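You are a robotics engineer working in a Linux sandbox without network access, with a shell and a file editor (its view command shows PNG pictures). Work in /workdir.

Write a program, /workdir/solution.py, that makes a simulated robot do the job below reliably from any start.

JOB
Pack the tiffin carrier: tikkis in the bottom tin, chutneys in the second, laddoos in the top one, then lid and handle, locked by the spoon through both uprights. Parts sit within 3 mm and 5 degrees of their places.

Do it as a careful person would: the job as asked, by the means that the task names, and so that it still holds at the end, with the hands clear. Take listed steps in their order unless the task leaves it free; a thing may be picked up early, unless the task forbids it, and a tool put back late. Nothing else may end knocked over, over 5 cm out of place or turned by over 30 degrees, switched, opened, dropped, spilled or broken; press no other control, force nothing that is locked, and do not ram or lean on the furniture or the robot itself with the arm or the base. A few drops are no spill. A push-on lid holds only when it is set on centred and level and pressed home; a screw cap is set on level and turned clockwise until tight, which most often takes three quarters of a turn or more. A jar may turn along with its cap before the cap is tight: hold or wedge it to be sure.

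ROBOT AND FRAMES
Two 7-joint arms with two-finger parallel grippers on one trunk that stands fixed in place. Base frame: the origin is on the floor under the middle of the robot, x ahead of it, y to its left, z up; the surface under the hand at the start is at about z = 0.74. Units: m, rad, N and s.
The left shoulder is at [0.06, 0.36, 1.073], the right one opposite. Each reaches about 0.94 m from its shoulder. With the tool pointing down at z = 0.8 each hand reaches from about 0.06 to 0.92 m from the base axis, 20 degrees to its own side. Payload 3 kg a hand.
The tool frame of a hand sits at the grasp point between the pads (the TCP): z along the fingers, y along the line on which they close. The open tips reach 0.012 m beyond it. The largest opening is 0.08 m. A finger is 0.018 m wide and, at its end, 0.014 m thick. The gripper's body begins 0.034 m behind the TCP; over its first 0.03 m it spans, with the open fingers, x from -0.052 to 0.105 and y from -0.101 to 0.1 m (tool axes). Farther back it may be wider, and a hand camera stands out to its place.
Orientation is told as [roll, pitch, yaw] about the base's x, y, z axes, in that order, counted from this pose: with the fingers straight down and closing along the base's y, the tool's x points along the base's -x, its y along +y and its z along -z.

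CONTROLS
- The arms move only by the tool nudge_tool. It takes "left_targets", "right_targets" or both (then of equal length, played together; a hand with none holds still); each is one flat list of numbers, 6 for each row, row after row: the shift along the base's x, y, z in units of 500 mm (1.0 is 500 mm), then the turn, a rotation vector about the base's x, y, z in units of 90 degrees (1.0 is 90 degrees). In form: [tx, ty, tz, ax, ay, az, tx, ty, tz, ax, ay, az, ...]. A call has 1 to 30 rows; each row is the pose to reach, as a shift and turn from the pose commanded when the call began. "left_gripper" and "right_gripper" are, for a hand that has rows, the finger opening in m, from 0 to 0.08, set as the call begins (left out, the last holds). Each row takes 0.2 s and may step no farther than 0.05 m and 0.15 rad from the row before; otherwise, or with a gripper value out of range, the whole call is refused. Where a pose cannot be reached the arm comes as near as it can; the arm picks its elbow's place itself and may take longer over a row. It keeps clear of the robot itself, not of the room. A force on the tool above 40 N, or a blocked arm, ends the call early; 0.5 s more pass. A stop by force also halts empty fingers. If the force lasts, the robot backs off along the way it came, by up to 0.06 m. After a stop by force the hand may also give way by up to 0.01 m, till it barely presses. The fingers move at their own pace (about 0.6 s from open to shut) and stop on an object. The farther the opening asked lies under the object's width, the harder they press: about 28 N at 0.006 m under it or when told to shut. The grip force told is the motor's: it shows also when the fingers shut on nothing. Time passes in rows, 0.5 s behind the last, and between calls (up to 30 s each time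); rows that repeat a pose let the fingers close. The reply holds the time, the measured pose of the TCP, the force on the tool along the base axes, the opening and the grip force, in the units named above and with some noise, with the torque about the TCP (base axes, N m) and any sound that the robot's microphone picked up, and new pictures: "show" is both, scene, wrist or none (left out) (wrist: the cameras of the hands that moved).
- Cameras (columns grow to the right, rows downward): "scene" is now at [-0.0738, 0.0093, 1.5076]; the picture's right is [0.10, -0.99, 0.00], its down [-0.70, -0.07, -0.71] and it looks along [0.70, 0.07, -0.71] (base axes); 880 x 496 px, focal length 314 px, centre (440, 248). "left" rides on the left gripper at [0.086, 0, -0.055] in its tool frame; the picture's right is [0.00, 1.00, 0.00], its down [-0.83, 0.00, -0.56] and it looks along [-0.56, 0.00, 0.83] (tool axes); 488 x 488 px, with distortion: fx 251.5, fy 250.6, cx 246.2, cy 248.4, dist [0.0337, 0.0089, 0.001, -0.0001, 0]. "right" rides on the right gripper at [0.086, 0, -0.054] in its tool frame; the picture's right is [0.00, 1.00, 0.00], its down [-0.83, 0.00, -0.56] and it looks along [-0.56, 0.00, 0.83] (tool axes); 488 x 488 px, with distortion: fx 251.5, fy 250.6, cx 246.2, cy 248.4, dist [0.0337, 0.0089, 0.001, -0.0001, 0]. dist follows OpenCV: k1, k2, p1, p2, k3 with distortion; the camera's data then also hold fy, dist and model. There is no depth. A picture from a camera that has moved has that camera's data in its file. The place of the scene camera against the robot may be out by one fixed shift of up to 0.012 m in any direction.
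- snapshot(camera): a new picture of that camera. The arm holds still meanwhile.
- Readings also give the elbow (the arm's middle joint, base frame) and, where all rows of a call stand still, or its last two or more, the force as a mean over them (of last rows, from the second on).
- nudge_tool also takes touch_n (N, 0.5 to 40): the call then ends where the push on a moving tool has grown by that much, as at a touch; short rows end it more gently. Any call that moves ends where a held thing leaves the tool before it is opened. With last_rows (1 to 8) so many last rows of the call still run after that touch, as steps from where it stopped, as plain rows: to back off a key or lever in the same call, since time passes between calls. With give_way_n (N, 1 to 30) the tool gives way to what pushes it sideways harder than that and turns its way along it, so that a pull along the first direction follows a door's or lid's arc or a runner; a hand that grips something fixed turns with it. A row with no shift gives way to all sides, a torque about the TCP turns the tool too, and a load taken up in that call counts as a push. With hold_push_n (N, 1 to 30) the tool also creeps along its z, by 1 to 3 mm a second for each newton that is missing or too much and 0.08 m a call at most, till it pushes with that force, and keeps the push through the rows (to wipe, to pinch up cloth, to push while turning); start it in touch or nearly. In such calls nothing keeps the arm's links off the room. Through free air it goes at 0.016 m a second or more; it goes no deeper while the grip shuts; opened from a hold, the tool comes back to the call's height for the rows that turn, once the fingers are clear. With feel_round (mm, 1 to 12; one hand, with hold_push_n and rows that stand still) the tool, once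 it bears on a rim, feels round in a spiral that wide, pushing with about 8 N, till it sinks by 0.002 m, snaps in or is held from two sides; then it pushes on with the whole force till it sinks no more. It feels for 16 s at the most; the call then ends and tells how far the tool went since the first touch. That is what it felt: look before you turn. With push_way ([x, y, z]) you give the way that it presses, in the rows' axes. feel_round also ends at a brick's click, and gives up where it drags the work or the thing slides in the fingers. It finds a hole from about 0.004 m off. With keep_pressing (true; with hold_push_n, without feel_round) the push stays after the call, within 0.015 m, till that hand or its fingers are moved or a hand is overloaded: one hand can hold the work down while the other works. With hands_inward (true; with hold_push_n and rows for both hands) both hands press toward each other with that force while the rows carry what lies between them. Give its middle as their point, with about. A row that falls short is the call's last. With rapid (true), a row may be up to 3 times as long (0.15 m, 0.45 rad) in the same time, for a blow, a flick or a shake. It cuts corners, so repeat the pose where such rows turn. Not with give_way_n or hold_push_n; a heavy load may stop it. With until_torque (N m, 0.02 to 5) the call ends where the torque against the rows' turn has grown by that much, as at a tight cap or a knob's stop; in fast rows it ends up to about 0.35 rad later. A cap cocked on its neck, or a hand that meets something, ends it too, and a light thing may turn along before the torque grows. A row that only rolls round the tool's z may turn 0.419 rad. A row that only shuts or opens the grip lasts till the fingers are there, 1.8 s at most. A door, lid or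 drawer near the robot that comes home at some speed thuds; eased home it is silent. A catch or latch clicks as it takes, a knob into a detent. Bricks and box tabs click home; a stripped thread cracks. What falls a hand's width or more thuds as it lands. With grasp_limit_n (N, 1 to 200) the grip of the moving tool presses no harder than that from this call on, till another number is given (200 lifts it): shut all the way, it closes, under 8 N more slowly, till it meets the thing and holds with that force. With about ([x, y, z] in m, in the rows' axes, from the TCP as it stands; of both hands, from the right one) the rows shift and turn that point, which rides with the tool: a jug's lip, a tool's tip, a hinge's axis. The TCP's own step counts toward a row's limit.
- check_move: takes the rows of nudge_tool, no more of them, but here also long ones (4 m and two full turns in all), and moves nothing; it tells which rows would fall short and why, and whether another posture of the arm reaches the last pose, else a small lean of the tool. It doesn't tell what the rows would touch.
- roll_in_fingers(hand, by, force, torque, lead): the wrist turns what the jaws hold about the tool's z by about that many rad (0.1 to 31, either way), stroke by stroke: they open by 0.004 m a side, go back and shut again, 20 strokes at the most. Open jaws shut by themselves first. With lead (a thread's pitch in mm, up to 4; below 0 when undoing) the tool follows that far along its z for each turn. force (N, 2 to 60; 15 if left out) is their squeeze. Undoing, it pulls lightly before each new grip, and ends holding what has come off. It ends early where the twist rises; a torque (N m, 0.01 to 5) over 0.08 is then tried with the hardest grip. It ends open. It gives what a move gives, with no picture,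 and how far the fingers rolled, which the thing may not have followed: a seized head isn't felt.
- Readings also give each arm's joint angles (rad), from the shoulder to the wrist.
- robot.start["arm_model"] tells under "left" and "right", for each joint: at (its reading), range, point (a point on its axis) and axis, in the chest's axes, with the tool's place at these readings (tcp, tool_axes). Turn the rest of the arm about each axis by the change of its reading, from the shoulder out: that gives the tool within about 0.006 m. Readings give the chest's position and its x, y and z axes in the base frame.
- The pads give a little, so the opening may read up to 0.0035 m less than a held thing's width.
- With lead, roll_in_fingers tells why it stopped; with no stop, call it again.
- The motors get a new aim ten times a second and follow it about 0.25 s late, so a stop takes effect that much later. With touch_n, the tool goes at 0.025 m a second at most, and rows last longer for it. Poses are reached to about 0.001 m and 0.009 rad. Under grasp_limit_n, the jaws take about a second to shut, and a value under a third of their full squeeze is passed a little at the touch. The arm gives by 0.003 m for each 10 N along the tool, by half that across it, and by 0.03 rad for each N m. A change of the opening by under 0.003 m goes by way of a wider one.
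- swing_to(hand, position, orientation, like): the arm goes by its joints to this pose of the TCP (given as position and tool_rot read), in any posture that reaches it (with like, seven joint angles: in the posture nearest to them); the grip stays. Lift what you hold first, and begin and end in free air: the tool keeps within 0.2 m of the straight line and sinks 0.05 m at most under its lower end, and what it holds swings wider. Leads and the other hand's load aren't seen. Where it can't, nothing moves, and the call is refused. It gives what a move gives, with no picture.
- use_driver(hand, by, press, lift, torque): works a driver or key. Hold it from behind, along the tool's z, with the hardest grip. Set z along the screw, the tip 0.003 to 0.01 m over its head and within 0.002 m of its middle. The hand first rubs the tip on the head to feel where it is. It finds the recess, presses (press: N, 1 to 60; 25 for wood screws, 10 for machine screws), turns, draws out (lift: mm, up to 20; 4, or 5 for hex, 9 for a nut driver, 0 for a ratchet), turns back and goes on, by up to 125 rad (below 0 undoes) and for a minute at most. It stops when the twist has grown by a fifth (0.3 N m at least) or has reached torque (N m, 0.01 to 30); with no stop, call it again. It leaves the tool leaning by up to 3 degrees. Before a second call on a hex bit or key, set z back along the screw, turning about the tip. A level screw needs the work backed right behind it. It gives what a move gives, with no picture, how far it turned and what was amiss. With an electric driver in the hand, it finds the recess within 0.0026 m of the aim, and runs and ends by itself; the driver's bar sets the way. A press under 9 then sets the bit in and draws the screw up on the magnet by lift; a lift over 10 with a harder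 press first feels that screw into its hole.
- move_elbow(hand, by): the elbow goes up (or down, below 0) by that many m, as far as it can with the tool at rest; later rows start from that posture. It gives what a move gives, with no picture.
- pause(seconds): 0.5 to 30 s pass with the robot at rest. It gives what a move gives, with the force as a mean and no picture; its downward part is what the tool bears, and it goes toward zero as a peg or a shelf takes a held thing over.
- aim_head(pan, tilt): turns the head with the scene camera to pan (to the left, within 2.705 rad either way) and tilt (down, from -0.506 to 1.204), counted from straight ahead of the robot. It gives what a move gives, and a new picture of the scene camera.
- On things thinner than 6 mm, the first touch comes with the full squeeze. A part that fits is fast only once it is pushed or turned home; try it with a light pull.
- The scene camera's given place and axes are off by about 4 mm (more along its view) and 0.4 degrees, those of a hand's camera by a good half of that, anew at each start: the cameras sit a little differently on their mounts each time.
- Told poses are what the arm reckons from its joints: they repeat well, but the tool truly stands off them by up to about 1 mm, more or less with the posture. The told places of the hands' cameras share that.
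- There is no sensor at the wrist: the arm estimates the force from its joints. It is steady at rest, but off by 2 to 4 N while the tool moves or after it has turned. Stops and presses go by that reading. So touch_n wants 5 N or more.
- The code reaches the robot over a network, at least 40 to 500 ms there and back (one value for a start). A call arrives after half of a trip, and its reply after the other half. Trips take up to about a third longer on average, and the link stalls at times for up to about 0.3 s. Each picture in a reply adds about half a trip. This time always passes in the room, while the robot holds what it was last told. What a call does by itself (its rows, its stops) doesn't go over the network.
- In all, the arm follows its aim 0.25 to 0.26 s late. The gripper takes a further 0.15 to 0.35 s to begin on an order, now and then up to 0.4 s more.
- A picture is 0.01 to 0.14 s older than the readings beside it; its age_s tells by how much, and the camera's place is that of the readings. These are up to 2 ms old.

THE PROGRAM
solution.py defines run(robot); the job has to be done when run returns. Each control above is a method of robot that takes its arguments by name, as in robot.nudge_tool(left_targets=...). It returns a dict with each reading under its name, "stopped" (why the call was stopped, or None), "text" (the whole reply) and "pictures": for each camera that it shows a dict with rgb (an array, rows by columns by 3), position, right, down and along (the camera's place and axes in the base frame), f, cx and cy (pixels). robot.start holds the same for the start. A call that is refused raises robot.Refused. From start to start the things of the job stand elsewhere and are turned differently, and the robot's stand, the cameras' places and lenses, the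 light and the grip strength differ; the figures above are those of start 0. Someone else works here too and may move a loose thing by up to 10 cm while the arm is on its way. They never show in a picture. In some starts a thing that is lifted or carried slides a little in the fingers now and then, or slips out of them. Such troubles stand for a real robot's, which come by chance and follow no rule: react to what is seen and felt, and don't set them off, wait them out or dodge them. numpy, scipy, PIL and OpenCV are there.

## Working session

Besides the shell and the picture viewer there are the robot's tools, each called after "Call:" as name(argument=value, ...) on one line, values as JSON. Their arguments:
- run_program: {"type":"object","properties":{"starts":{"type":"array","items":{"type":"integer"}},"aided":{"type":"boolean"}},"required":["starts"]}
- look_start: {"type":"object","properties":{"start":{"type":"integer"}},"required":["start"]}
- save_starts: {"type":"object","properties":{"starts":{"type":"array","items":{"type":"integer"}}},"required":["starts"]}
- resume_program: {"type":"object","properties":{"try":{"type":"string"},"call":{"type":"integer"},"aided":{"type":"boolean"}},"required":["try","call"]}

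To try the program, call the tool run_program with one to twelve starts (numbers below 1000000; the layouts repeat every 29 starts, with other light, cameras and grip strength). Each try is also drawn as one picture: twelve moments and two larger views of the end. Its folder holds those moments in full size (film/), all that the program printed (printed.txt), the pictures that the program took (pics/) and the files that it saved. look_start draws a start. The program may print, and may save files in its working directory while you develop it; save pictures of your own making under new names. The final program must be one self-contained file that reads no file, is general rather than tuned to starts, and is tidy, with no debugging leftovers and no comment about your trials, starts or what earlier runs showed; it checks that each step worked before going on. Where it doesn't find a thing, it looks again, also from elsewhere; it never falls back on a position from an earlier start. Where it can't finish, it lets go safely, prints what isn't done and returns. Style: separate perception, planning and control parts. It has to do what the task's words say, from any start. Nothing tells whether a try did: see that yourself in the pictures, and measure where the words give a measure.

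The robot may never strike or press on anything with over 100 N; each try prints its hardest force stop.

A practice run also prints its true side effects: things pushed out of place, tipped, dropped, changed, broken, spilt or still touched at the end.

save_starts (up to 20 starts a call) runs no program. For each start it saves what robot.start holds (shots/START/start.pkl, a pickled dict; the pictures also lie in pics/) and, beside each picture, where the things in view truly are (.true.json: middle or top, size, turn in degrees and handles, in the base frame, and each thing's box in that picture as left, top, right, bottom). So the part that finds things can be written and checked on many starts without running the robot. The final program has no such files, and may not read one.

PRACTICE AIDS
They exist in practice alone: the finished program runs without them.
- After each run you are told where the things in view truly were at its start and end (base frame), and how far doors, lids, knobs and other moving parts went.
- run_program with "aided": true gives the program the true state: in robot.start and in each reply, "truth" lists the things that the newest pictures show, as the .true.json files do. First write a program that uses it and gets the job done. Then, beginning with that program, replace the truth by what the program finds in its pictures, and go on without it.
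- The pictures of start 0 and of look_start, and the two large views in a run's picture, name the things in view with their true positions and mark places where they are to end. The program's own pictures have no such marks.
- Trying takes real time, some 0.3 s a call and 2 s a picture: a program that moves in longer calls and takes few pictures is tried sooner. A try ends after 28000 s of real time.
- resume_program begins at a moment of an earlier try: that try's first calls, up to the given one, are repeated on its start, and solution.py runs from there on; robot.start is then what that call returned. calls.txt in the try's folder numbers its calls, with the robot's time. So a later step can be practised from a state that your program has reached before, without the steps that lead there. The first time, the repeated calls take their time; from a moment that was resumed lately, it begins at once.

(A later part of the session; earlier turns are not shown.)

```bash
cd /workdir && cat src/50_plan.py
```

```text
# ============================================================================
# Planning: room and reach
# ============================================================================

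SHOULDERS = {"left": np.array([0.06, 0.36, 1.073]), "right": np.array([0.06, -0.36, 1.073])}
MIDDLE_TWIST = {"left": -45 * DEG, "right": 45 * DEG}
CAMERA_PLACE, CAMERA_DEPRESSION = np.array([0.086, 0, -0.054]), 56 * DEG
FINGER_WIDTH = 0.018
CARRY_Z = 0.822
MARGINS = np.array([1, 2, 3, 5, 8, 12, 22])  # sideways clearances, in mm
MARGIN_COSTS = np.array([6, 3.7, 2.2, 1, 0.4, 0.1, 0])
LIFT_COST = 400


def tapered(spacing, *sections):
    """Points on the end and sides of a block whose sections are (z, x from, x to, y from, y to)."""
    def slab(z, x0, x1, y0, y1, filled=False):
        points = Box((x0, y0, z), (x1, y1, z)).skin(spacing)
        rim = np.isin(points[:, 0], (x0, x1)) | np.isin(points[:, 1], (y0, y1))
        return np.unique(points[rim | filled], axis=0)

    return np.vstack([slab(*sections[0], filled=True)] + [
        slab(*section) for a, b in zip(sections, sections[1:])
        for section in np.linspace(a, b, len(ticks(b[0], a[0], spacing)))[1:]])


FINGER = tapered(0.003, (0.012, -0.009, 0.009, 0, 0.014), (-0.004, -0.009, 0.009, 0, 0.015),
                 (-0.025, -0.0105, 0.0105, 0, 0.0264), (-0.034, -0.0105, 0.0105, 0, 0.0264))
HAND_BODY = np.vstack([
    tapered(0.005, (-0.0335, -0.016, 0.016, -0.099, 0.099), (-0.038, -0.020, 0.020, -0.103, 0.103),
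            (-0.107, -0.027, 0.027, -0.103, 0.103)),
    tapered(0.005, *[(z, -0.054, -0.028, -0.018, 0.018) for z in (-0.043, -0.082)]),  # drive
    tapered(0.005, *[(z, 0.071, 0.109, -0.023, 0.023) for z in (-0.046, -0.082)]),  # camera
    tapered(0.005, *[(z, 0.028, 0.075, -0.012, 0.012) for z in (-0.066, -0.09)]),  # its stalk
    tapered(0.005, *[(z, -0.040, 0.040, 0.02, 0.089) for z in (-0.110, -0.145)]),  # wrist's bulge
    Cup(0.047, -0.17, -0.107, -0.107).skin(0.005)])


def hand_points(opening):
    """Points on the hand, in the tool frame."""
    finger = FINGER + opening / 2 * Y
    return np.vstack([finger, finger * (1, -1, 1), HAND_BODY])


def twist_of(side, tools):
    """How far the last joint is from the middle of its range, roughly."""
    yaw = np.arctan2(-tools[..., 1, 0] - tools[..., 0, 1], tools[..., 1, 1] - tools[..., 0, 0])
    return wrap(yaw - bearing(tools[..., :3, 3] - SHOULDERS[side]) - MIDDLE_TWIST[side])


def wrist_of(side, tools):
    """The middle of the wrist and the axis that it bends about."""
    axis = tools[..., :3, 2]
    behind = tools[..., :3, 3] - 0.207 * axis
    hinge = unit(np.cross(axis, SHOULDERS[side] - behind))
    return behind + 0.088 * np.cross(hinge, axis), hinge


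def posture_cost(side, tools):
    """0 for a comfortable pose, more near the arm's limits, infinite beyond them."""
    to_wrist = wrist_of(side, tools)[0] - SHOULDERS[side]
    strains = np.array([(norm(to_wrist) - 0.655) / 0.061, (0.42 - norm(to_wrist)) / 0.15,
                        (abs(twist_of(side, tools)) - 120 * DEG) / (32 * DEG),
                        (-0.2 - (unit(to_wrist) * tools[..., :3, 2]).sum(-1)) / 0.3]).clip(0)
    return np.where(strains.max(0) > 1, np.inf, 3 * (strains ** 2).sum(0)
                    + 0.05 * abs(twist_of(side, tools) + MIDDLE_TWIST[side]))


def rest_poses(things):
    """Where the hands wait: not far beyond the mats, since a wall may stand beside the table."""
    mats = [thing.position[1] for thing in things if thing.shape in MATS]
    asides = {"left": max(mats, default=0) - 0.04, "right": min(mats, default=0) + 0.04}
    ranges = {"left": (0.2, 0.45), "right": (-0.25, 0.0)}
    return {side: make_pose(SHOULDERS[side] - 0.06 * Z
                            + 0.6 * heading(np.arcsin(np.clip(aside, *ranges[side]) / 0.6)), TOOL_DOWN)
            for side, aside in asides.items()}


class Relief:
    """The height of what stands on the table, per square mm, widened by each of the margins."""

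    def __init__(self, things, shunned=()):
        """Tool poses like the shunned ones cost more."""
        self.shunned = shunned
        left, right = (rest[1, 3] for rest in rest_poses(things).values())
        self.lanes = {"left": (right + 0.27, left + 0.03), "right": (right - 0.03, left - 0.27)}
        heights = np.full(2 * np.array(MAP_SIZE), TABLE_Z, np.float32)
        for thing in things:
            skin = thing.skin()
            np.maximum.at(heights, cells_of(skin, 2), skin[:, 2].astype(np.float32))
        layers = []
        for step in np.diff(MARGINS, prepend=0):
            disc = norm(np.dstack(np.mgrid[-step:step + 1, -step:step + 1])) <= step + 0.45
            layers.append(heights := cv2.dilate(heights, disc.astype(np.uint8)))
        self.layers = np.dstack(layers)

    def heights(self, points):
        return self.layers[cells_of(points, 2)]

    def lifts(self, side, tools, points):
        """Per tool pose and margin: how far a hand with these points must rise to be clear."""
        points = points @ tools[:, :3, :3].transpose(0, 2, 1) + tools[:, None, :3, 3]
        wrist, hinge = wrist_of(side, tools)
        barrel = np.stack([wrist + along * hinge + across * np.cross(hinge, Z) - 0.056 * Z
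                           for along in np.linspace(-0.1, 0.1, 7) for across in (-0.02, 0.02)], 1)
        return np.maximum((self.heights(points) - points[..., 2:].astype(np.float32)).max(1) + 0.0012,
                          (self.heights(barrel)[..., -1:] - barrel[..., 2:]).max(1))

    def cheapest(self, side, tools, points, most_lift, extra=0.0):
        """Of several tool poses the best: its cost, the lift that it needs, and its index."""
        costs, lifts = posture_cost(side, tools) + extra, np.zeros(len(tools))
        low, high = self.lanes[side]
        across = np.array([tools[:, 1, 3], wrist_of(side, tools)[0][:, 1]])
        costs[(across.min(0) < low) | (across.max(0) > high)] = np.inf
        for tool in self.shunned:
            costs += 4 * (np.abs(tools - tool) < (0.2, 0.2, 0.2, 0.02)).all((1, 2))
        totals = costs.copy()
        for thinning, count in [(29, len(tools)), (5, 48), (1, 16)]:
            order = np.argsort(totals)
            kept = order[:count][np.isfinite(totals[order[:count]])]
            totals[:] = np.inf
            if len(kept):
                needed = self.lifts(side, tools[kept], points[::thinning]).clip(0)
                prices = np.where(needed > most_lift, np.inf, MARGIN_COSTS + LIFT_COST * needed)
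                totals[kept] = costs[kept] + prices.min(1)
                lifts[kept] = needed[np.arange(len(kept)), prices.argmin(1)]
        return totals.min(), lifts[totals.argmin()], totals.argmin()

    def gate(self, side, tool, points):
        """The roomiest pose a little above a tight one, to come and go by."""
        offsets = revolved([(0, 0.055), (0.004, 0.055), (0.008, 0.055)], 0.005)
        gates = np.array([shifted(tool, offset) for offset in offsets])
        return gates[(self.lifts(side, gates, points) <= 0).sum(1).argmax()]

    def route(self, side, start, goal, points):
        """A path that rises from the start, passes over everything and comes down on the goal."""
        stops = [start, goal]
        twist = twist_of(side, goal) - twist_of(side, start)
        twist += wrap(bearing(goal[:3, 3] - SHOULDERS[side]) - bearing(start[:3, 3] - SHOULDERS[side]))
        if abs(twist) > 2.4:
            upright = turn(twist / 2 * Z) @ turn_onto(start[:3, 2], -Z) @ start[:3, :3]
            stops.insert(1, make_pose((start[:3, 3] + goal[:3, 3]) / 2, upright))
        path = [start] + [blend(a, b, share) for a, b in zip(stops, stops[1:])
                          for share in np.linspace(0, 1, 21)[1:]]
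        needed = [tool[2, 3] + max(0, lift + 0.015, CARRY_Z - apply(tool, points)[:, 2].min())
                  for tool, lift in zip(path, self.lifts(side, np.array(path), points[::3])[:, -1])]
        needed = ndimage.maximum_filter1d(needed, 3)
        needed = np.minimum(np.maximum.accumulate(needed), np.maximum.accumulate(needed[::-1])[::-1])
        return [shifted(tool, (z - tool[2, 3]) * Z) for tool, z in zip(path, needed)] + [goal]


# ============================================================================
# Planning: grips
# ============================================================================

ALL_SPINS = np.arange(0, 360, 3) * DEG
AHEAD = np.arange(-30, 31, 15) * DEG


class Grip:
    """A way to hold a shape: the spot on it, where on the pads that lies, and the hand's lean."""

    def __init__(self, spot, width, pad=(0, 0, 0), yaw=0, pitch=0, roll=0, spins=ALL_SPINS,
                 force=200, room=0.016, slack=0.0, cost=0.0):
        lean = turn(yaw * DEG * Z) @ turn(roll * DEG * X) @ turn(pitch * DEG * Y)
        self.tool = make_pose(spot, lean @ TOOL_DOWN) @ make_pose(-np.array(pad))
        self.width, self.spins, self.force, self.slack = width, spins, force, slack
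        self.opening, self.release = width + room, width + 0.004
        self.cost = cost + (np.hypot(pitch, roll) / 25) ** 2


def food_grips(shape, height, depth, leans, offsets=(0,), cost=0):
    return [Grip(height * Z, 2 * shape.radius, (offset * np.sign(pitch), 0, depth), pitch=pitch,
                 force=10, room=room, slack=0.002, cost=cost + 2 * (room < 0.01) + 300 * offset)
            for pitch in dict.fromkeys([*leans, *(-lean for lean in leans)])
            for offset in offsets for room in (0.016, 0.007)]


def rim_grips(height, depth):
    return [Grip((0, TIN_WALL / 2 - TIN_RADIUS, height - depth), TIN_WALL, pitch=pitch, room=0.014)
            for pitch in range(-70, 71, 10)]


GRIPS = {
    TIKKI: food_grips(TIKKI, 0.0, 0.005, (0, 11, 14, 17, 20, 30, 40, 50, 60), (0, 0.003)),
    LADDOO: food_grips(LADDOO, 0.0, 0.005, range(0, 64, 9)),
    **dict.fromkeys(CHUTNEYS, food_grips(MINT, 0.012, 0.006, range(0, 73, 8))),
    TIN: rim_grips(TIN_HEIGHT, 0.013),
    LID: rim_grips(LID_HEIGHT, -0.004),
    FRAME: [Grip((UPRIGHT_X, 0, 0.146), 0.0025, yaw=yaw, pitch=pitch, spins=(0, np.pi), room=0.02)
            for yaw in (-90, 90) for pitch in (0, -15, 15, -30, 30)],
    HANDLE: [Grip(GRIP_Z * Z, 2 * GRIP_RADIUS, 0.003 * Z, pitch=pitch, roll=roll, spins=(0, np.pi),
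                  room=0.024, cost=abs(pitch) / 15)
             for pitch in (0, -20, 20) for roll in (0, -15, 15, -30, 30, -45, 45)],
    SPOON: [Grip((along - STEM_HALF, 0, STEM_HEIGHT / 2), STEM_WIDTH, depth * Z, pitch=pitch,
                 spins=(0,), room=0.012)
            for along, depth, pitch in [(0.012, 0.004, 0), (0.012, 0.004, -15), (0.0125, 0.0035, -30)]],
}
ENDWISE_GRIPS = [Grip((0, 0, 0), 0.036, 0.005 * Z, roll=side * roll, force=10, slack=0.004)
                 for roll in range(60, 131, 10) for side in (-1, 1)]
RESCUE_GRIPS = {  # for food that lies deep in a tin, in a tight place or toppled
    TIKKI: food_grips(TIKKI, 0.003, 0.009, [0, *range(11, 33, 3)], cost=2),
    LADDOO: food_grips(LADDOO, 0.0, 0.007, range(18, 154, 9), cost=2) + ENDWISE_GRIPS,
    **dict.fromkeys(CHUTNEYS, food_grips(MINT, 0.003, 0.006, range(72, 177, 8), cost=2) + ENDWISE_GRIPS),
}
EDGE_TOUCHES = [Grip((0, PLATE_HALF, 0.004), 0, 0.012 * Z, yaw=90 * way, pitch=104 * way,
                     spins=(0, np.pi), room=0) for way in (-1, 1)]  # on a toppled handle's plate
SPOON_MIDDLE_GRIPS = [
    Grip((along, 0, STEM_HEIGHT / 2), STEM_WIDTH, 0.005 * Z, yaw=yaw, roll=roll, spins=(0,),
         room=0.012, slack=0.011, cost=20 * (along + 0.055))
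    for along in (-0.055, -0.04, -0.025) for yaw in (0, 180) for roll in range(-32, 33, 8)]


def spun(pose, spins):
    """A pose turned about its own z, by one angle or by each of several."""
    turns = np.tile(np.eye(4), np.shape(spins) + (1, 1))
    turns[..., :3, :3] = turn(np.multiply.outer(spins, Z))
    return pose @ turns


def backed_off(tool, distance):
    """A tool pose drawn back as steeply as it can be with the pads sliding along their faces."""
    closing = tool[:3, 1]
    return shifted(tool, distance * unit(Z - closing[2] * closing))


class Transfer:
    """How one hand moves one thing: the grip, the thing's spin at both ends, and lifts."""

    def __init__(self, cost, side, grip, spin, raised, goal, goal_spin, drop):
        self.cost, self.side, self.grip, self.spin, self.raised = cost, side, grip, spin, raised
        self.goal, self.goal_spin, self.drop = goal, goal_spin, drop


def plan_transfer(relief, thing, goals, most_drop=0.0, sides=("right", "left"), grips=None):
    """The cheapest way to bring a thing to one of the goal poses, or None."""
    best = None
    for grip in sorted(grips or GRIPS[thing.shape], key=lambda grip: grip.cost) if goals else []:
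        taking, leaving = hand_points(grip.opening), hand_points(grip.release)
        holds = spun(np.eye(4), grip.spins) @ grip.tool
        for side in sides:
            cost = grip.cost + 0.7 * sides.index(side)
            if best and cost >= best.cost:
                continue
            take, raised, first = relief.cheapest(side, thing.pose @ holds, taking, grip.slack)
            if take == np.inf or best and cost + take >= best.cost:
                continue
            ends = np.vstack([shifted(goal, raised * Z) @ holds for goal in goals])
            tilts = np.repeat([tilt_of(goal) - tilt_of(goals[0]) for goal in goals], len(holds))
            leave, drop, last = relief.cheapest(side, ends, leaving, most_drop, 8 * tilts)
            if cost + take + leave < (best.cost if best else np.inf):
                best = Transfer(cost + take + leave, side, grip, grip.spins[first], raised,
                                last // len(holds), grip.spins[last % len(holds)], drop)
    return best


# ============================================================================
# Planning: places
# ============================================================================

SELF_RIGHTING = 15 * DEG  # food that is let go with this tilt falls upright
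HALF_WAY_UP = 65 * DEG, 105 * DEG  # food that lies head down is turned to such a tilt first


def free_distance(things):
    """Per cell of the table map: how far the nearest of the things is."""
    free = np.ones(MAP_SIZE, np.uint8)
    for thing in things:
        free[cells_of(thing.skin())] = 0
    return cv2.distanceTransform(free, cv2.DIST_L2, 5) * CELL


def viewpoint(relief, side, target, distance, depression, azimuths=ALL_SPINS[::5], keep_from=None):
    """A free tool pose from which a hand's camera looks down on a point at about some angle."""
    points = hand_points(0.08)
    other_hand = None if keep_from is None else cKDTree(keep_from)
    for farther in np.linspace(0, 1, 6):
        angle = depression + 0.4 * farther * (40 * DEG - depression)
        tools = []
        for azimuth, above in itertools.product(azimuths, (0, 12 * DEG, 24 * DEG)):
            pitch = np.clip(angle - above - CAMERA_DEPRESSION, -40 * DEG, 0)
            rotation = turn(azimuth * Z) @ turn(pitch * Y) @ TOOL_DOWN
            sight = np.cos(angle) * heading(azimuth) - np.sin(angle) * Z
            eye = target - (distance + 0.1 * farther) * sight
            tool = make_pose(eye - rotation @ CAMERA_PLACE, rotation)
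            if not other_hand or other_hand.query(apply(tool, points[::3]))[0].min() > 0.035:
                tools.append(tool)
        if tools:
            cost, _, best = relief.cheapest(side, np.array(tools), points + 0.015 * Z, 0)
            if cost < np.inf:
                return tools[best]
    return None


def spoon_place(scene):
    """Where the spoon lies with its bowl on one of the handle's rests and its stem on the other."""
    mat = [thing for thing in scene.furnishings if thing.shape is MATS[0]][0]
    first, second = (np.array([x, y, REST_Z - TABLE_Z]) for x, y in HANDLE_RESTS)
    span = norm(second - first)
    slope = make_pose(rotation=turn(BOWL_DEPTH / span * Y))
    return (mat.pose @ level_pose(second, 90 * DEG) @ slope
            @ make_pose((STEM_HALF + BOWL_LENGTH / 2 - span) * X))


def farther_shoulder():
    """Per cell of the table map: how far the farther one of the shoulders is."""
    return np.max([norm((MAP_POINTS - shoulder)[..., :2]) for shoulder in SHOULDERS.values()], 0)


def frame_stand(scene):
    """Where the empty frame should stand for both arms to work at it; that may be where it is."""
    frame = scene.frame
    beside_mats, beside_parts, beside_all = (
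        free_distance(things) - FRAME_RADIUS
        for things in (scene.furnishings, scene.loose_ones(*STACK), scene.loose))
    covered = sum(~away_from([food], FRAME_RADIUS + 0.012 + food.shape.radius)
                  for food in scene.loose if food.shape.tint)
    far, from_left = farther_shoulder(), norm((MAP_POINTS - SHOULDERS["left"])[..., :2])
    costs = (far.clip(0.70) + 2 * (far - 0.81).clip(0) + 2 * (0.6 - from_left).clip(0)
             + 3 * (0.015 - beside_mats).clip(0) + (0.04 - beside_all).clip(0, 0.028)
             + 0.025 * covered + 0.1 * norm((MAP_POINTS - frame.position)[..., :2]))
    askew = wrap(bearing(frame.pose[:3, 0]) - 90 * DEG, np.pi)
    allowed = (beside_mats > 0.006) & (beside_parts > 0.012) & scene.working_area(0.05)
    _, place, merit = next(peaks(np.where(allowed, -costs, -9), 1, 0.01))
    if merit == -9 or abs(askew) < 15 * DEG and costs[cells_of(frame.position)] + merit < 0.03:
        return frame.pose
    return level_pose((*place, TABLE_Z), 90 * DEG)


def is_hemmed_in(food, frame, furnishings):
    """Whether the carrier would cover a piece of food, or keep the hands from it in its turn."""
    turn_of_food = [food.shape in menu for menu in MENU].index(True)
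    tins = [Thing(TIN, seat(frame, level)) for level in range(turn_of_food + 1)]
    plan = plan_transfer(Relief([frame, *tins, *furnishings]), food, [food.pose])
    return (flat_distance(food.pose, frame.pose) < FRAME_RADIUS + 0.01 + food.shape.radius
            or not plan or plan.cost > 14)


def side_step(scene, thing):
    """A shift, over free table, that takes the carrier away from a thing."""
    room = free_distance(scene.loose + scene.furnishings)
    shifts = revolved([(r, 0) for r in ticks(0, 0.08, 0.01)], 0.01)
    ways = scene.frame.position + np.multiply.outer(np.linspace(0, 1, 9), shifts)
    free = room[cells_of(ways)].min(0) > min(room[cells_of(ways[0, 0])], FRAME_RADIUS + 0.004) - 0.002
    merits = norm((ways[-1] - thing.position)[:, :2]).clip(0, 0.145) - 0.3 * norm(shifts)
    return shifts[np.argmax(merits * (free & scene.working_area(0.01)[cells_of(ways[-1])]))]


def parking_places(scene, food, tilt, keep_free):
    """Poses for a piece of food in free, flat places: with a tilt, or none if that is small."""
    others = [other for other in [*scene.besides(food), *keep_free] if other.shape not in MATS]
    frames = [other for other in others if other.shape is FRAME]
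    floors, room = scene.floor_z(MAP_POINTS), free_distance(others)
    merits = 3 * room.clip(0, 0.06) + 2 * free_distance(frames).clip(0, 0.1) - farther_shoulder()
    allowed = scene.level_ground(0.034) & scene.working_area(0.005) & (room > food.shape.radius + 0.01)
    places = []
    for cell, place, merit in peaks(np.where(allowed, merits, -9), 3, 0.04):
        upright = level_pose((*place, 0))
        poses = ([upright, *leanings(upright, [tilt], 4)] if tilt <= SELF_RIGHTING
                 else leanings(upright, [tilt], 8))
        for pose in poses if merit > -9 else []:
            lowest = apply(pose, food.shape.skin)[:, 2].min()
            places.append(shifted(pose, (floors[cell] + 0.0015 - lowest) * Z))
    return places


def food_places(scene, food):
    """The unclaimed places for a piece of food on the top tin's floor, moved to where it fits."""
    shape, back = food.shape, inverse(scene.tin_floor())
    others = [(other.shape, apply(back, other.position)[:2])
              for other in scene.packed if other is not food]
    places = list(np.array(scene.menu()[shape]))
    for kind, spot in others:
        if kind is shape:
            places.pop(norm(places - spot).argmin())
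    spots = revolved([(r, 0) for r in ticks(0, TIN_RADIUS - 0.006 - shape.radius, 0.001)], 0.001)
    spots = np.vstack([*places, spots[:, :2]])
    for kind, spot in others:
        spots = spots[norm(spots - spot) > shape.radius + kind.radius + 0.001]
    return [make_pose((*spots[norm(spots - place).argmin()], shape.height / 2))
            for place in places if len(spots)]


def packing_order(food):
    """Food that lies on something else comes first, then the rest from right to left."""
    return food.position[2] < MAT_Z + food.shape.height / 2 + 0.005, food.position[1]
```

```bash
cd /workdir && cat src/60_control.py; sed -n 1,260p src/70_job.py
```

```text
# ============================================================================
# Control
# ============================================================================

REST_SWIVEL = -0.25


class Trouble(Exception):
    """A step did not go as planned; the job looks again and tries anew."""


def require(condition, trouble):
    if not condition:
        raise Trouble(trouble)


def timed_legs(path, stride):
    """Cuts a path at its corners into legs of rows that speed up and slow down gently."""
    points = path[:1]
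    for pose in path[1:]:
        if np.abs(step_between(points[-1], pose)).max() > 5e-5:
            points.append(pose)
    if len(points) == 1:
        return [points]
    steps = np.array([step_between(a, b) for a, b in zip(points, points[1:])])
    steps /= np.repeat([stride, 0.135], 3)
    marks = np.r_[0, np.cumsum(np.maximum(norm(steps[:, :3]), norm(steps[:, 3:])))]
    corners = marks[np.r_[True, (unit(steps[1:]) * unit(steps[:-1])).sum(1) < 0.4, True]]
    cuts = np.unique(np.concatenate([ticks(a, b, 19) for a, b in zip(corners, corners[1:])]))
    legs = []
    for begin, length in zip(cuts, np.diff(cuts)):
        rows = np.arange(np.ceil(length + min(2, 2 * length)))
        speeds = np.minimum(3, np.minimum(rows + 1, len(rows) - rows))
        places = np.interp(begin + length * np.cumsum(speeds) / speeds.sum(), marks,
                           np.arange(len(points)))
        legs.append([blend(points[k], points[k + 1], place - k) for k, place in
                     zip(np.minimum(places.astype(int), len(points) - 2), places)])
    return legs


class Rig:
    """The robot, its latest readings and its two arms."""

    def __init__(self, robot):
        self.robot, self.readings = robot, dict(robot.start)
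        self.arms = {side: Arm(self, side) for side in ("left", "right")}
        self.left, self.right = self.arms.values()

    def call(self, control, **arguments):
        try:
            reply = getattr(self.robot, control)(**arguments)
        except self.robot.Refused as refusal:
            raise Trouble(f"{control} was refused: {refusal}") from refusal
        self.readings.update(reply)
        return reply

    def nudge(self, rows, **options):
        """Plays rows of poses on one arm or both. Gives why that stopped early, or None."""
        count = max(map(len, rows.values()))
        for arm, poses in rows.items():
            steps = [step_between(arm.aim, pose) for pose in (poses + poses[-1:] * count)[:count]]
            options[arm.side + "_targets"] = (steps / np.repeat([0.5, np.pi / 2], 3)).ravel().tolist()
        stopped = self.call("nudge_tool", **options)["stopped"]
        for arm, poses in rows.items():
            lost = stopped or arm.miss(poses[-1]) > 0.003
            arm.aim = blend(poses[-1], arm.pose, 1 if lost else 0.2)
        return stopped

    def go_both(self, goals):
        """Moves both arms straight through free air."""
        legs = {arm: timed_legs([arm.aim, goal], 0.045) for arm, goal in goals.items()}
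        for k in range(max(map(len, legs.values()))):
            stopped = self.nudge({arm: own[k] + own[k][-1:] for arm, own in legs.items() if k < len(own)})
            if stopped:
                raise Trouble(f"the arms were stopped: {stopped}")


class Arm:
    """One arm with its gripper and camera."""

    def __init__(self, rig, side):
        self.rig, self.side = rig, side
        self.mount = inverse(self.pose) @ camera_pose(rig.readings["pictures"][side])
        self.mount_error = np.zeros(6)
        self.aim = self.pose  # the commanded pose, which rows count from

    def reading(self, name):
        return np.array(self.rig.readings[f"{self.side}_{name}"], float)

    @property
    def pose(self):
        attitude = Rotation.from_euler("xyz", self.reading("tool_rot")).as_matrix()
        return make_pose(self.reading("position"), attitude @ TOOL_DOWN)

    @property
    def opening(self):
        return float(self.reading("width"))

    @property
    def swivel(self):
        """The upper arm's roll, which drifts from move to move and swings the elbow out."""
        return self.reading("joint angles")[2]

    def straighten(self):
        """Resets the swivel. The hand must be in free air, pointing down and unturned."""
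        inward = bearing(self.aim[:3, 3] - SHOULDERS[self.side]) * np.sign(MIDDLE_TWIST[self.side])
        self.aim = self.pose
        self.rig.call("swing_to", hand=self.side, position=self.reading("position").tolist(),
                      orientation=self.reading("tool_rot").tolist(),
                      like=[inward - REST_SWIVEL, 0.2, REST_SWIVEL, 2.0, 0.0, 1.0, inward])

    def look(self, with_readings=False):
        """A view from the hand. Once the mount is calibrated, the arm's reading gives its place."""
        if with_readings:
            self.rig.nudge({self: [self.aim]}, show="wrist")
        else:
            self.rig.call("snapshot", camera=self.side)
        picture = dict(self.rig.readings["pictures"][self.side])
        tool = camera_pose(picture) @ inverse(self.mount)
        if self.mount_error.any():
            picture["position"] = picture["position"] + (self.reading("position") - tool[:3, 3])
            tool[:3, 3] = self.reading("position")
        view = View(picture, tool, self.opening)
        view.correct(self.mount_error)
        return view

    def play(self, path, stride, dwell=0, **options):
        """Follows a path in as few calls as it can. Gives why that stopped early, or None."""
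        calls = []
        for leg in timed_legs([self.aim, *path], stride):
            if calls and len(calls[-1]) + len(leg) <= 22:
                calls[-1] += leg
            else:
                calls.append(leg)
        calls[-1] += calls[-1][-1:] * dwell
        for rows in calls:
            if stopped := self.rig.nudge({self: rows}, **options):
                return stopped
        return None

    def miss(self, goal):
        """How far the tool is from a pose; a turn counts by what it moves 0.1 m away."""
        step = step_between(self.pose, goal)
        return max(norm(step[:3]), 0.1 * norm(step[3:]))

    def go(self, *path, stride=0.04, opening=None):
        """Follows a path through free air, setting the fingers on the way."""
        options = {} if opening is None else {self.side + "_gripper": opening}
        for way in (path, path[-1:]):
            if stopped := self.play(way, stride, dwell=1, **options):
                raise Trouble(f"the {self.side} arm was {stopped}")
            if self.miss(path[-1]) < 0.003:
                return
        raise Trouble(f"the {self.side} arm fell {self.miss(path[-1]):.3f} m short")

    def feel(self, *path, touch=9, stride=0.04):
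        """Follows a path slowly until a touch. Gives how far from its end the tool stopped."""
        stopped = self.play(path, stride, touch_n=touch)
        if stopped: print("feel", (step_between(path[-1], self.pose) * 1e3).round(1), stopped[:70], self.reading("force"))  # DBG
        if stopped and "as much as was asked" not in stopped:
            raise Trouble(f"the {self.side} arm was {stopped}")
        return norm(path[-1][:3, 3] - self.pose[:3, 3])

    def fingers(self, opening, force=200):
        self.rig.nudge({self: [self.aim]}, grasp_limit_n=force, **{self.side + "_gripper": opening})
        for _ in range(4):
            before = self.opening
            if abs(before - opening) < 0.001 or opening == 0 and self.reading("finger_force") > 5:
                break
            self.rig.call("pause", seconds=0.5)


# ============================================================================
# Control: looking, taking and putting down
# ============================================================================

# Per stop: x, the left hand's y, the right hand's y, z, and how many degrees the hands turn in.
SURVEY = [(0.56, 0.17, -0.32, 1.10, 0), (0.56, 0.40, -0.10, 1.10, 0), (0.56, 0.60, 0.12, 1.10, 0),
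          (0.68, 0.50, 0.0, 1.02, 0), (0.68, 0.25, -0.22, 1.02, 0)]
SIDE_SURVEY = [(0.77, 0.28, -0.13, 1.02, 70), (0.77, 0.55, -0.34, 1.02, 70),
               (0.57, 0.55, -0.36, 1.00, 40), (0.55, 0.30, -0.12, 1.00, 40)]
WIDE_OPEN = 0.08


class Hold:
    """A thing in a hand."""

    def __init__(self, arm, thing, plan):
        self.arm, self.thing, self.plan = arm, thing, plan
        self.origin, self.in_hand = thing.pose, inverse(arm.aim) @ thing.pose
        self.way_back = []  # tool poses to pass before the thing is free to be lifted

    def points(self):
        return np.vstack([hand_points(self.plan.grip.width),
                          apply(self.in_hand, self.thing.shape.skin[::7])])

    def tool_for(self, pose, above=0.0):
        return shifted(pose @ inverse(self.in_hand), above * Z)

    def is_firm(self):
        width = self.plan.grip.width
        return 0.7 * width - 0.0008 < self.arm.opening < width + 0.006

    def check(self, *views, blockers=()):
        """Makes sure that the thing is still held, and measures how it lies in the fingers."""
        shape = self.thing.shape
        require(self.is_firm(), f"the {shape.name} is not in the fingers")
        if views:
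            tool = self.arm.pose if shape is SPOON else views[0].tool
            in_hand = fit_in_hand(shape, self.in_hand, tool, views, blockers)
            require(in_hand is not None, f"the {shape.name} lies amiss in the fingers")
            self.in_hand, self.thing.pose = in_hand, tool @ in_hand

    def look(self):
        """Checks the hold in the hand's own picture, unless that cannot tell how the thing lies."""
        view, shape = self.arm.look(), self.thing.shape
        unclear = shape is SPOON or shape.tint and tilt_of(self.origin) > DEG
        self.check(*[] if unclear else [view])
        return view


class Worker:
    """The robot at the table: what it knows of the scene, and its basic skills."""

    def __init__(self, robot):
        self.rig, self.scene, self.hold = Rig(robot), Scene(), None
        self.shunned = []  # tool poses at which something went wrong

    def relief(self, *left_out):
        return Relief(self.scene.besides(*left_out), self.shunned)

    def survey(self, stops):
        """Looks over the whole table with both hands' cameras and finds everything anew."""
        views = {arm: [] for arm in self.rig.arms.values()}
        for x, left_y, right_y, z, inward in stops:
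            self.rig.go_both({arm: make_pose((x, y, z), turn(yaw * DEG * Z) @ TOOL_DOWN)
                              for arm, y, yaw in zip(views, (left_y, right_y), (-inward, inward))})
            for arm in views:
                views[arm].append(arm.look())
        for arm in views:
            if not arm.mount_error.any():
                arm.mount_error = calibrate_mount(views[arm])
        __import__("pickle").dump({a.side: a.mount_error for a in views}, open("mount.pkl", "wb"))  # DBG
        require(self.scene.find_all(sum(views.values(), [])), "the frame is not to be seen")
        print("scene", [(t.shape.name, t.position.round(3).tolist(), round(tilt_of(t.pose) / DEG)) for t in self.scene.things])  # DBG

    def refind(self, thing, views, spread):
        held = [self.hold.thing] if self.hold else []
        shaded = thing in self.scene.packed
        require(follow(thing, views, self.scene.blockers(thing) + held, spread, shaded),
                f"the {thing.shape.name} is not where it was")

    def look_at(self, arm, target, distance, depression, **choices):
        tool = viewpoint(self.relief(), arm.side, target, distance, depression * DEG, **choices)
        require(tool is not None, f"the {arm.side} hand finds no place to look from")
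        self.travel(arm, tool, WIDE_OPEN)
        return arm.look(with_readings=bool(self.hold))

    def travel(self, arm, goal, opening=None, stay_above=False):
        """Brings a hand, with what it holds, over everything to a pose or to above it."""
        hold = self.hold if self.hold and self.hold.arm is arm else None
        points = hold.points() if hold else hand_points(max(arm.opening, opening or 0))
        path = self.relief(hold and hold.thing).route(arm.side, arm.aim, goal, points)
        arm.go(*path[:-1] if stay_above else path, opening=opening)

    def retire(self, arm):
        """Brings an arm to its side of the table, and its elbow up."""
        rest = rest_poses(self.scene.furnishings)[arm.side]
        if arm.miss(rest) > 0.02:
            self.travel(arm, rest, WIDE_OPEN)
        if abs(arm.swivel - REST_SWIVEL) > 0.2:
            arm.straighten()

    def call_on(self, side):
        """Gives one arm the table, in a good posture; the other goes to its side."""
        for arm in sorted(self.rig.arms.values(), key=lambda arm: arm.side == side):
            if arm.side != side or abs(arm.swivel) > 0.55:
                self.retire(arm)
        return self.rig.arms[side]

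    def grip(self, thing, plan):
        """Shuts the fingers on a thing, after a last look at it."""
        name = thing.shape.name
        require(plan, f"no hand can bring the {name} to its place")
        arm, grip = self.call_on(plan.side), plan.grip
        print("take", thing.shape.name, plan.side, "cost", round(plan.cost, 1), "lean", round(tilt_of(grip.tool @ make_pose((0, 0, 0), TOOL_DOWN)) / DEG), "raised", round(plan.raised * 1e3, 1), "drop", round(plan.drop * 1e3, 1))  # DBG
        thing.pose = spun(thing.pose, plan.spin)
        self.travel(arm, backed_off(thing.pose @ grip.tool, 0.075), max(0.05, grip.opening))
        self.refind(thing, [arm.look()], LYING if thing.shape.tint else STANDING)
        tool = shifted(thing.pose @ grip.tool, plan.raised * Z)
        arm.go(backed_off(tool, 0.04), opening=grip.opening)
        require(arm.feel(tool) < 0.003, f"the fingers met something on their way to the {name}")
        if plan.raised > 0.0055:  # a thing that lies so flat is pinched with the tips on the ground
            arm.feel(shifted(tool, -0.004 * Z), touch=5, stride=0.001)
        self.hold = Hold(arm, thing, plan)
        arm.fingers(0, grip.force)
        print("width", arm.opening, arm.reading("finger_force"))  # DBG
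        self.hold.check()
        return self.hold

    def take(self, thing, plan):
        """Grips a thing and lifts it a little."""
        hold = self.grip(thing, plan)
        hold.arm.go(shifted(hold.arm.aim, 0.03 * Z), stride=0.02)
        hold.look()
        return hold

    def let_go(self, *way_out):
        """Opens the fingers just enough and draws the hand back, upward if no way is given."""
        hold, arm = self.hold, self.hold.arm
        if hold.is_firm():
            hold.thing.pose = arm.pose @ hold.in_hand
        self.hold = None
        arm.fingers(min(max(hold.plan.grip.release, arm.opening + 0.004, 0.011), WIDE_OPEN))
        arm.go(*way_out or [backed_off(arm.aim, 0.075)], stride=0.025)

    def move(self, thing, goals, **choices):
        """Carries a thing to one of some poses in the open. Gives the arm, or None if none can."""
        plan = plan_transfer(self.relief(thing), thing, goals, **choices)
        if not plan:
            return None
        hold = self.take(thing, plan)
        goal = shifted(spun(goals[plan.goal], plan.goal_spin), plan.drop * Z)
        self.travel(hold.arm, hold.tool_for(goal, 0.04))
        hold.look()
        require(hold.arm.feel(hold.tool_for(goal, 0.02), hold.tool_for(goal, -0.0005)) < 0.007,
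                f"something lies where the {thing.shape.name} was to go")
        self.let_go()
        return hold.arm

    def slide(self, thing, goal, most_cost=np.inf):
        """Draws a thing a few mm along what it stands on. Tells whether a hand could get at it."""
        plan = plan_transfer(self.relief(thing), thing, [thing.pose])
        if within_reach := bool(plan) and plan.cost < most_cost:
            hold = self.grip(thing, plan)
            print("slide", thing.shape.name, ((goal[:3, 3] - thing.position) * 1e3).round(1))  # DBG
            hold.arm.feel(shifted(hold.arm.aim, (goal[:3, 3] - thing.position) * (1, 1, 0)))
            self.let_go()
        return within_reach

    def put_back(self):
        """Returns what is held to where it was taken from, and lets go of it in any case."""
        if hold := self.hold:
            try:
                self.rig.call("pause", seconds=1.0)
                if hold.is_firm() and hold.way_back:
                    require(hold.arm.feel(*hold.way_back) < 0.005, "the way back is blocked")
                if hold.is_firm() and hold.arm.miss(hold.tool_for(hold.origin)) > 0.006:
                    self.travel(hold.arm, hold.tool_for(hold.origin, 0.03))
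                    hold.arm.feel(hold.tool_for(hold.origin))
            finally:
                self.let_go()

    def make_safe(self):
        """Empties the hands and brings them to their sides, as far as that can be done."""
        arms = sorted(self.rig.arms.values(), key=lambda arm: -arm.aim[2, 3])
        for step in [self.put_back] + [partial(self.retire, arm) for arm in 2 * arms]:
            try:
                step()
            except Trouble as trouble:
                print(f"Trouble while making safe: {trouble}")


# ============================================================================
# The job
# ============================================================================

MOST_SETBACKS = 7  # in a row, without any progress between them
MOST_CORRECTIONS = 5  # of the food's places, per tin
OFF, FAR_OFF = 0.0028, 0.005  # food that lies far off its place takes the room of the next piece


class Job(Worker):
    """Packs the carrier step by step, and goes on from whatever state a setback has left."""

    def __init__(self, robot):
        super().__init__(robot)
        self.filled, self.corrections = 0, 0

    def loose(self, shape):
        things = self.scene.loose_ones(shape)
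        require(things, f"a {shape.name} is not to be seen")
        return things

    # ---- checking the carrier

    def inspect(self):
        """Measures the frame, its topmost part and the food in that, from three sides."""
        scene, frame, part = self.scene, self.scene.frame, self.scene.arrived()
        nearer = min(self.rig.arms.values(), key=lambda arm: flat_distance(arm.aim, frame.pose))
        arm, target = self.call_on(nearer.side), seat(frame, max(1, len(scene.stack)))[:3, 3]
        sides = np.arange(25, 56, 10) * DEG * (1 if arm.pose[1, 0] < 0 else -1)
        views = [self.look_at(arm, frame.position + 0.1 * Z, 0.26, 48, azimuths=sides),
                 self.look_at(arm, target, 0.22, 80, azimuths=AHEAD),
                 self.look_at(arm, frame.position + 0.1 * Z, 0.26, 48, azimuths=-sides)]
        top = part if part and part.shape is not SPOON else [frame, *scene.stack][-1]
        if top is frame:
            self.refind(frame, views, STANDING_FLAT)
            frame.pose = levelled(frame.pose, TABLE_Z)
            return
        self.refind(top, views, spread_of())
        require(scene.find_uprights(views, top), "the frame is not where it was")
        if part and part.shape is SPOON:
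            found = find_on_stack(scene, views)
            require(found, "the spoon is not in the uprights")
            part.pose = found[0].pose
        if not part and self.filled < len(scene.stack) <= len(MENU):
            scene.count_packed(Overlay(views))

    def refind_carrier(self, view):
        """Measures the carrier's top again in one view; the rest of it goes along."""
        scene = self.scene
        top = [scene.frame, *scene.stack][-1]
        before = top.pose
        self.refind(top, [view], STANDING_FLAT)
        shift, top.pose = top.position - before[:3, 3], before
        require(norm(shift) < 0.006, "the carrier has moved")
        scene.move_carrier(shifted(scene.frame.pose, shift * (1, 1, 0)))

    # ---- the frame, the tins and the lid

    def stand_frame(self):
        """Moves the empty frame to where both arms reach it, with its uprights left and right."""
        scene = self.scene
        stand = Thing(FRAME, frame_stand(scene))
        self.make_room(stand)
        if stand.pose is not scene.frame.pose:
            require(self.move(scene.frame, [stand.pose]), "no hand can move the frame")
            scene.frame.pose = stand.pose
            self.make_room(stand)
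        self.inspect()
```

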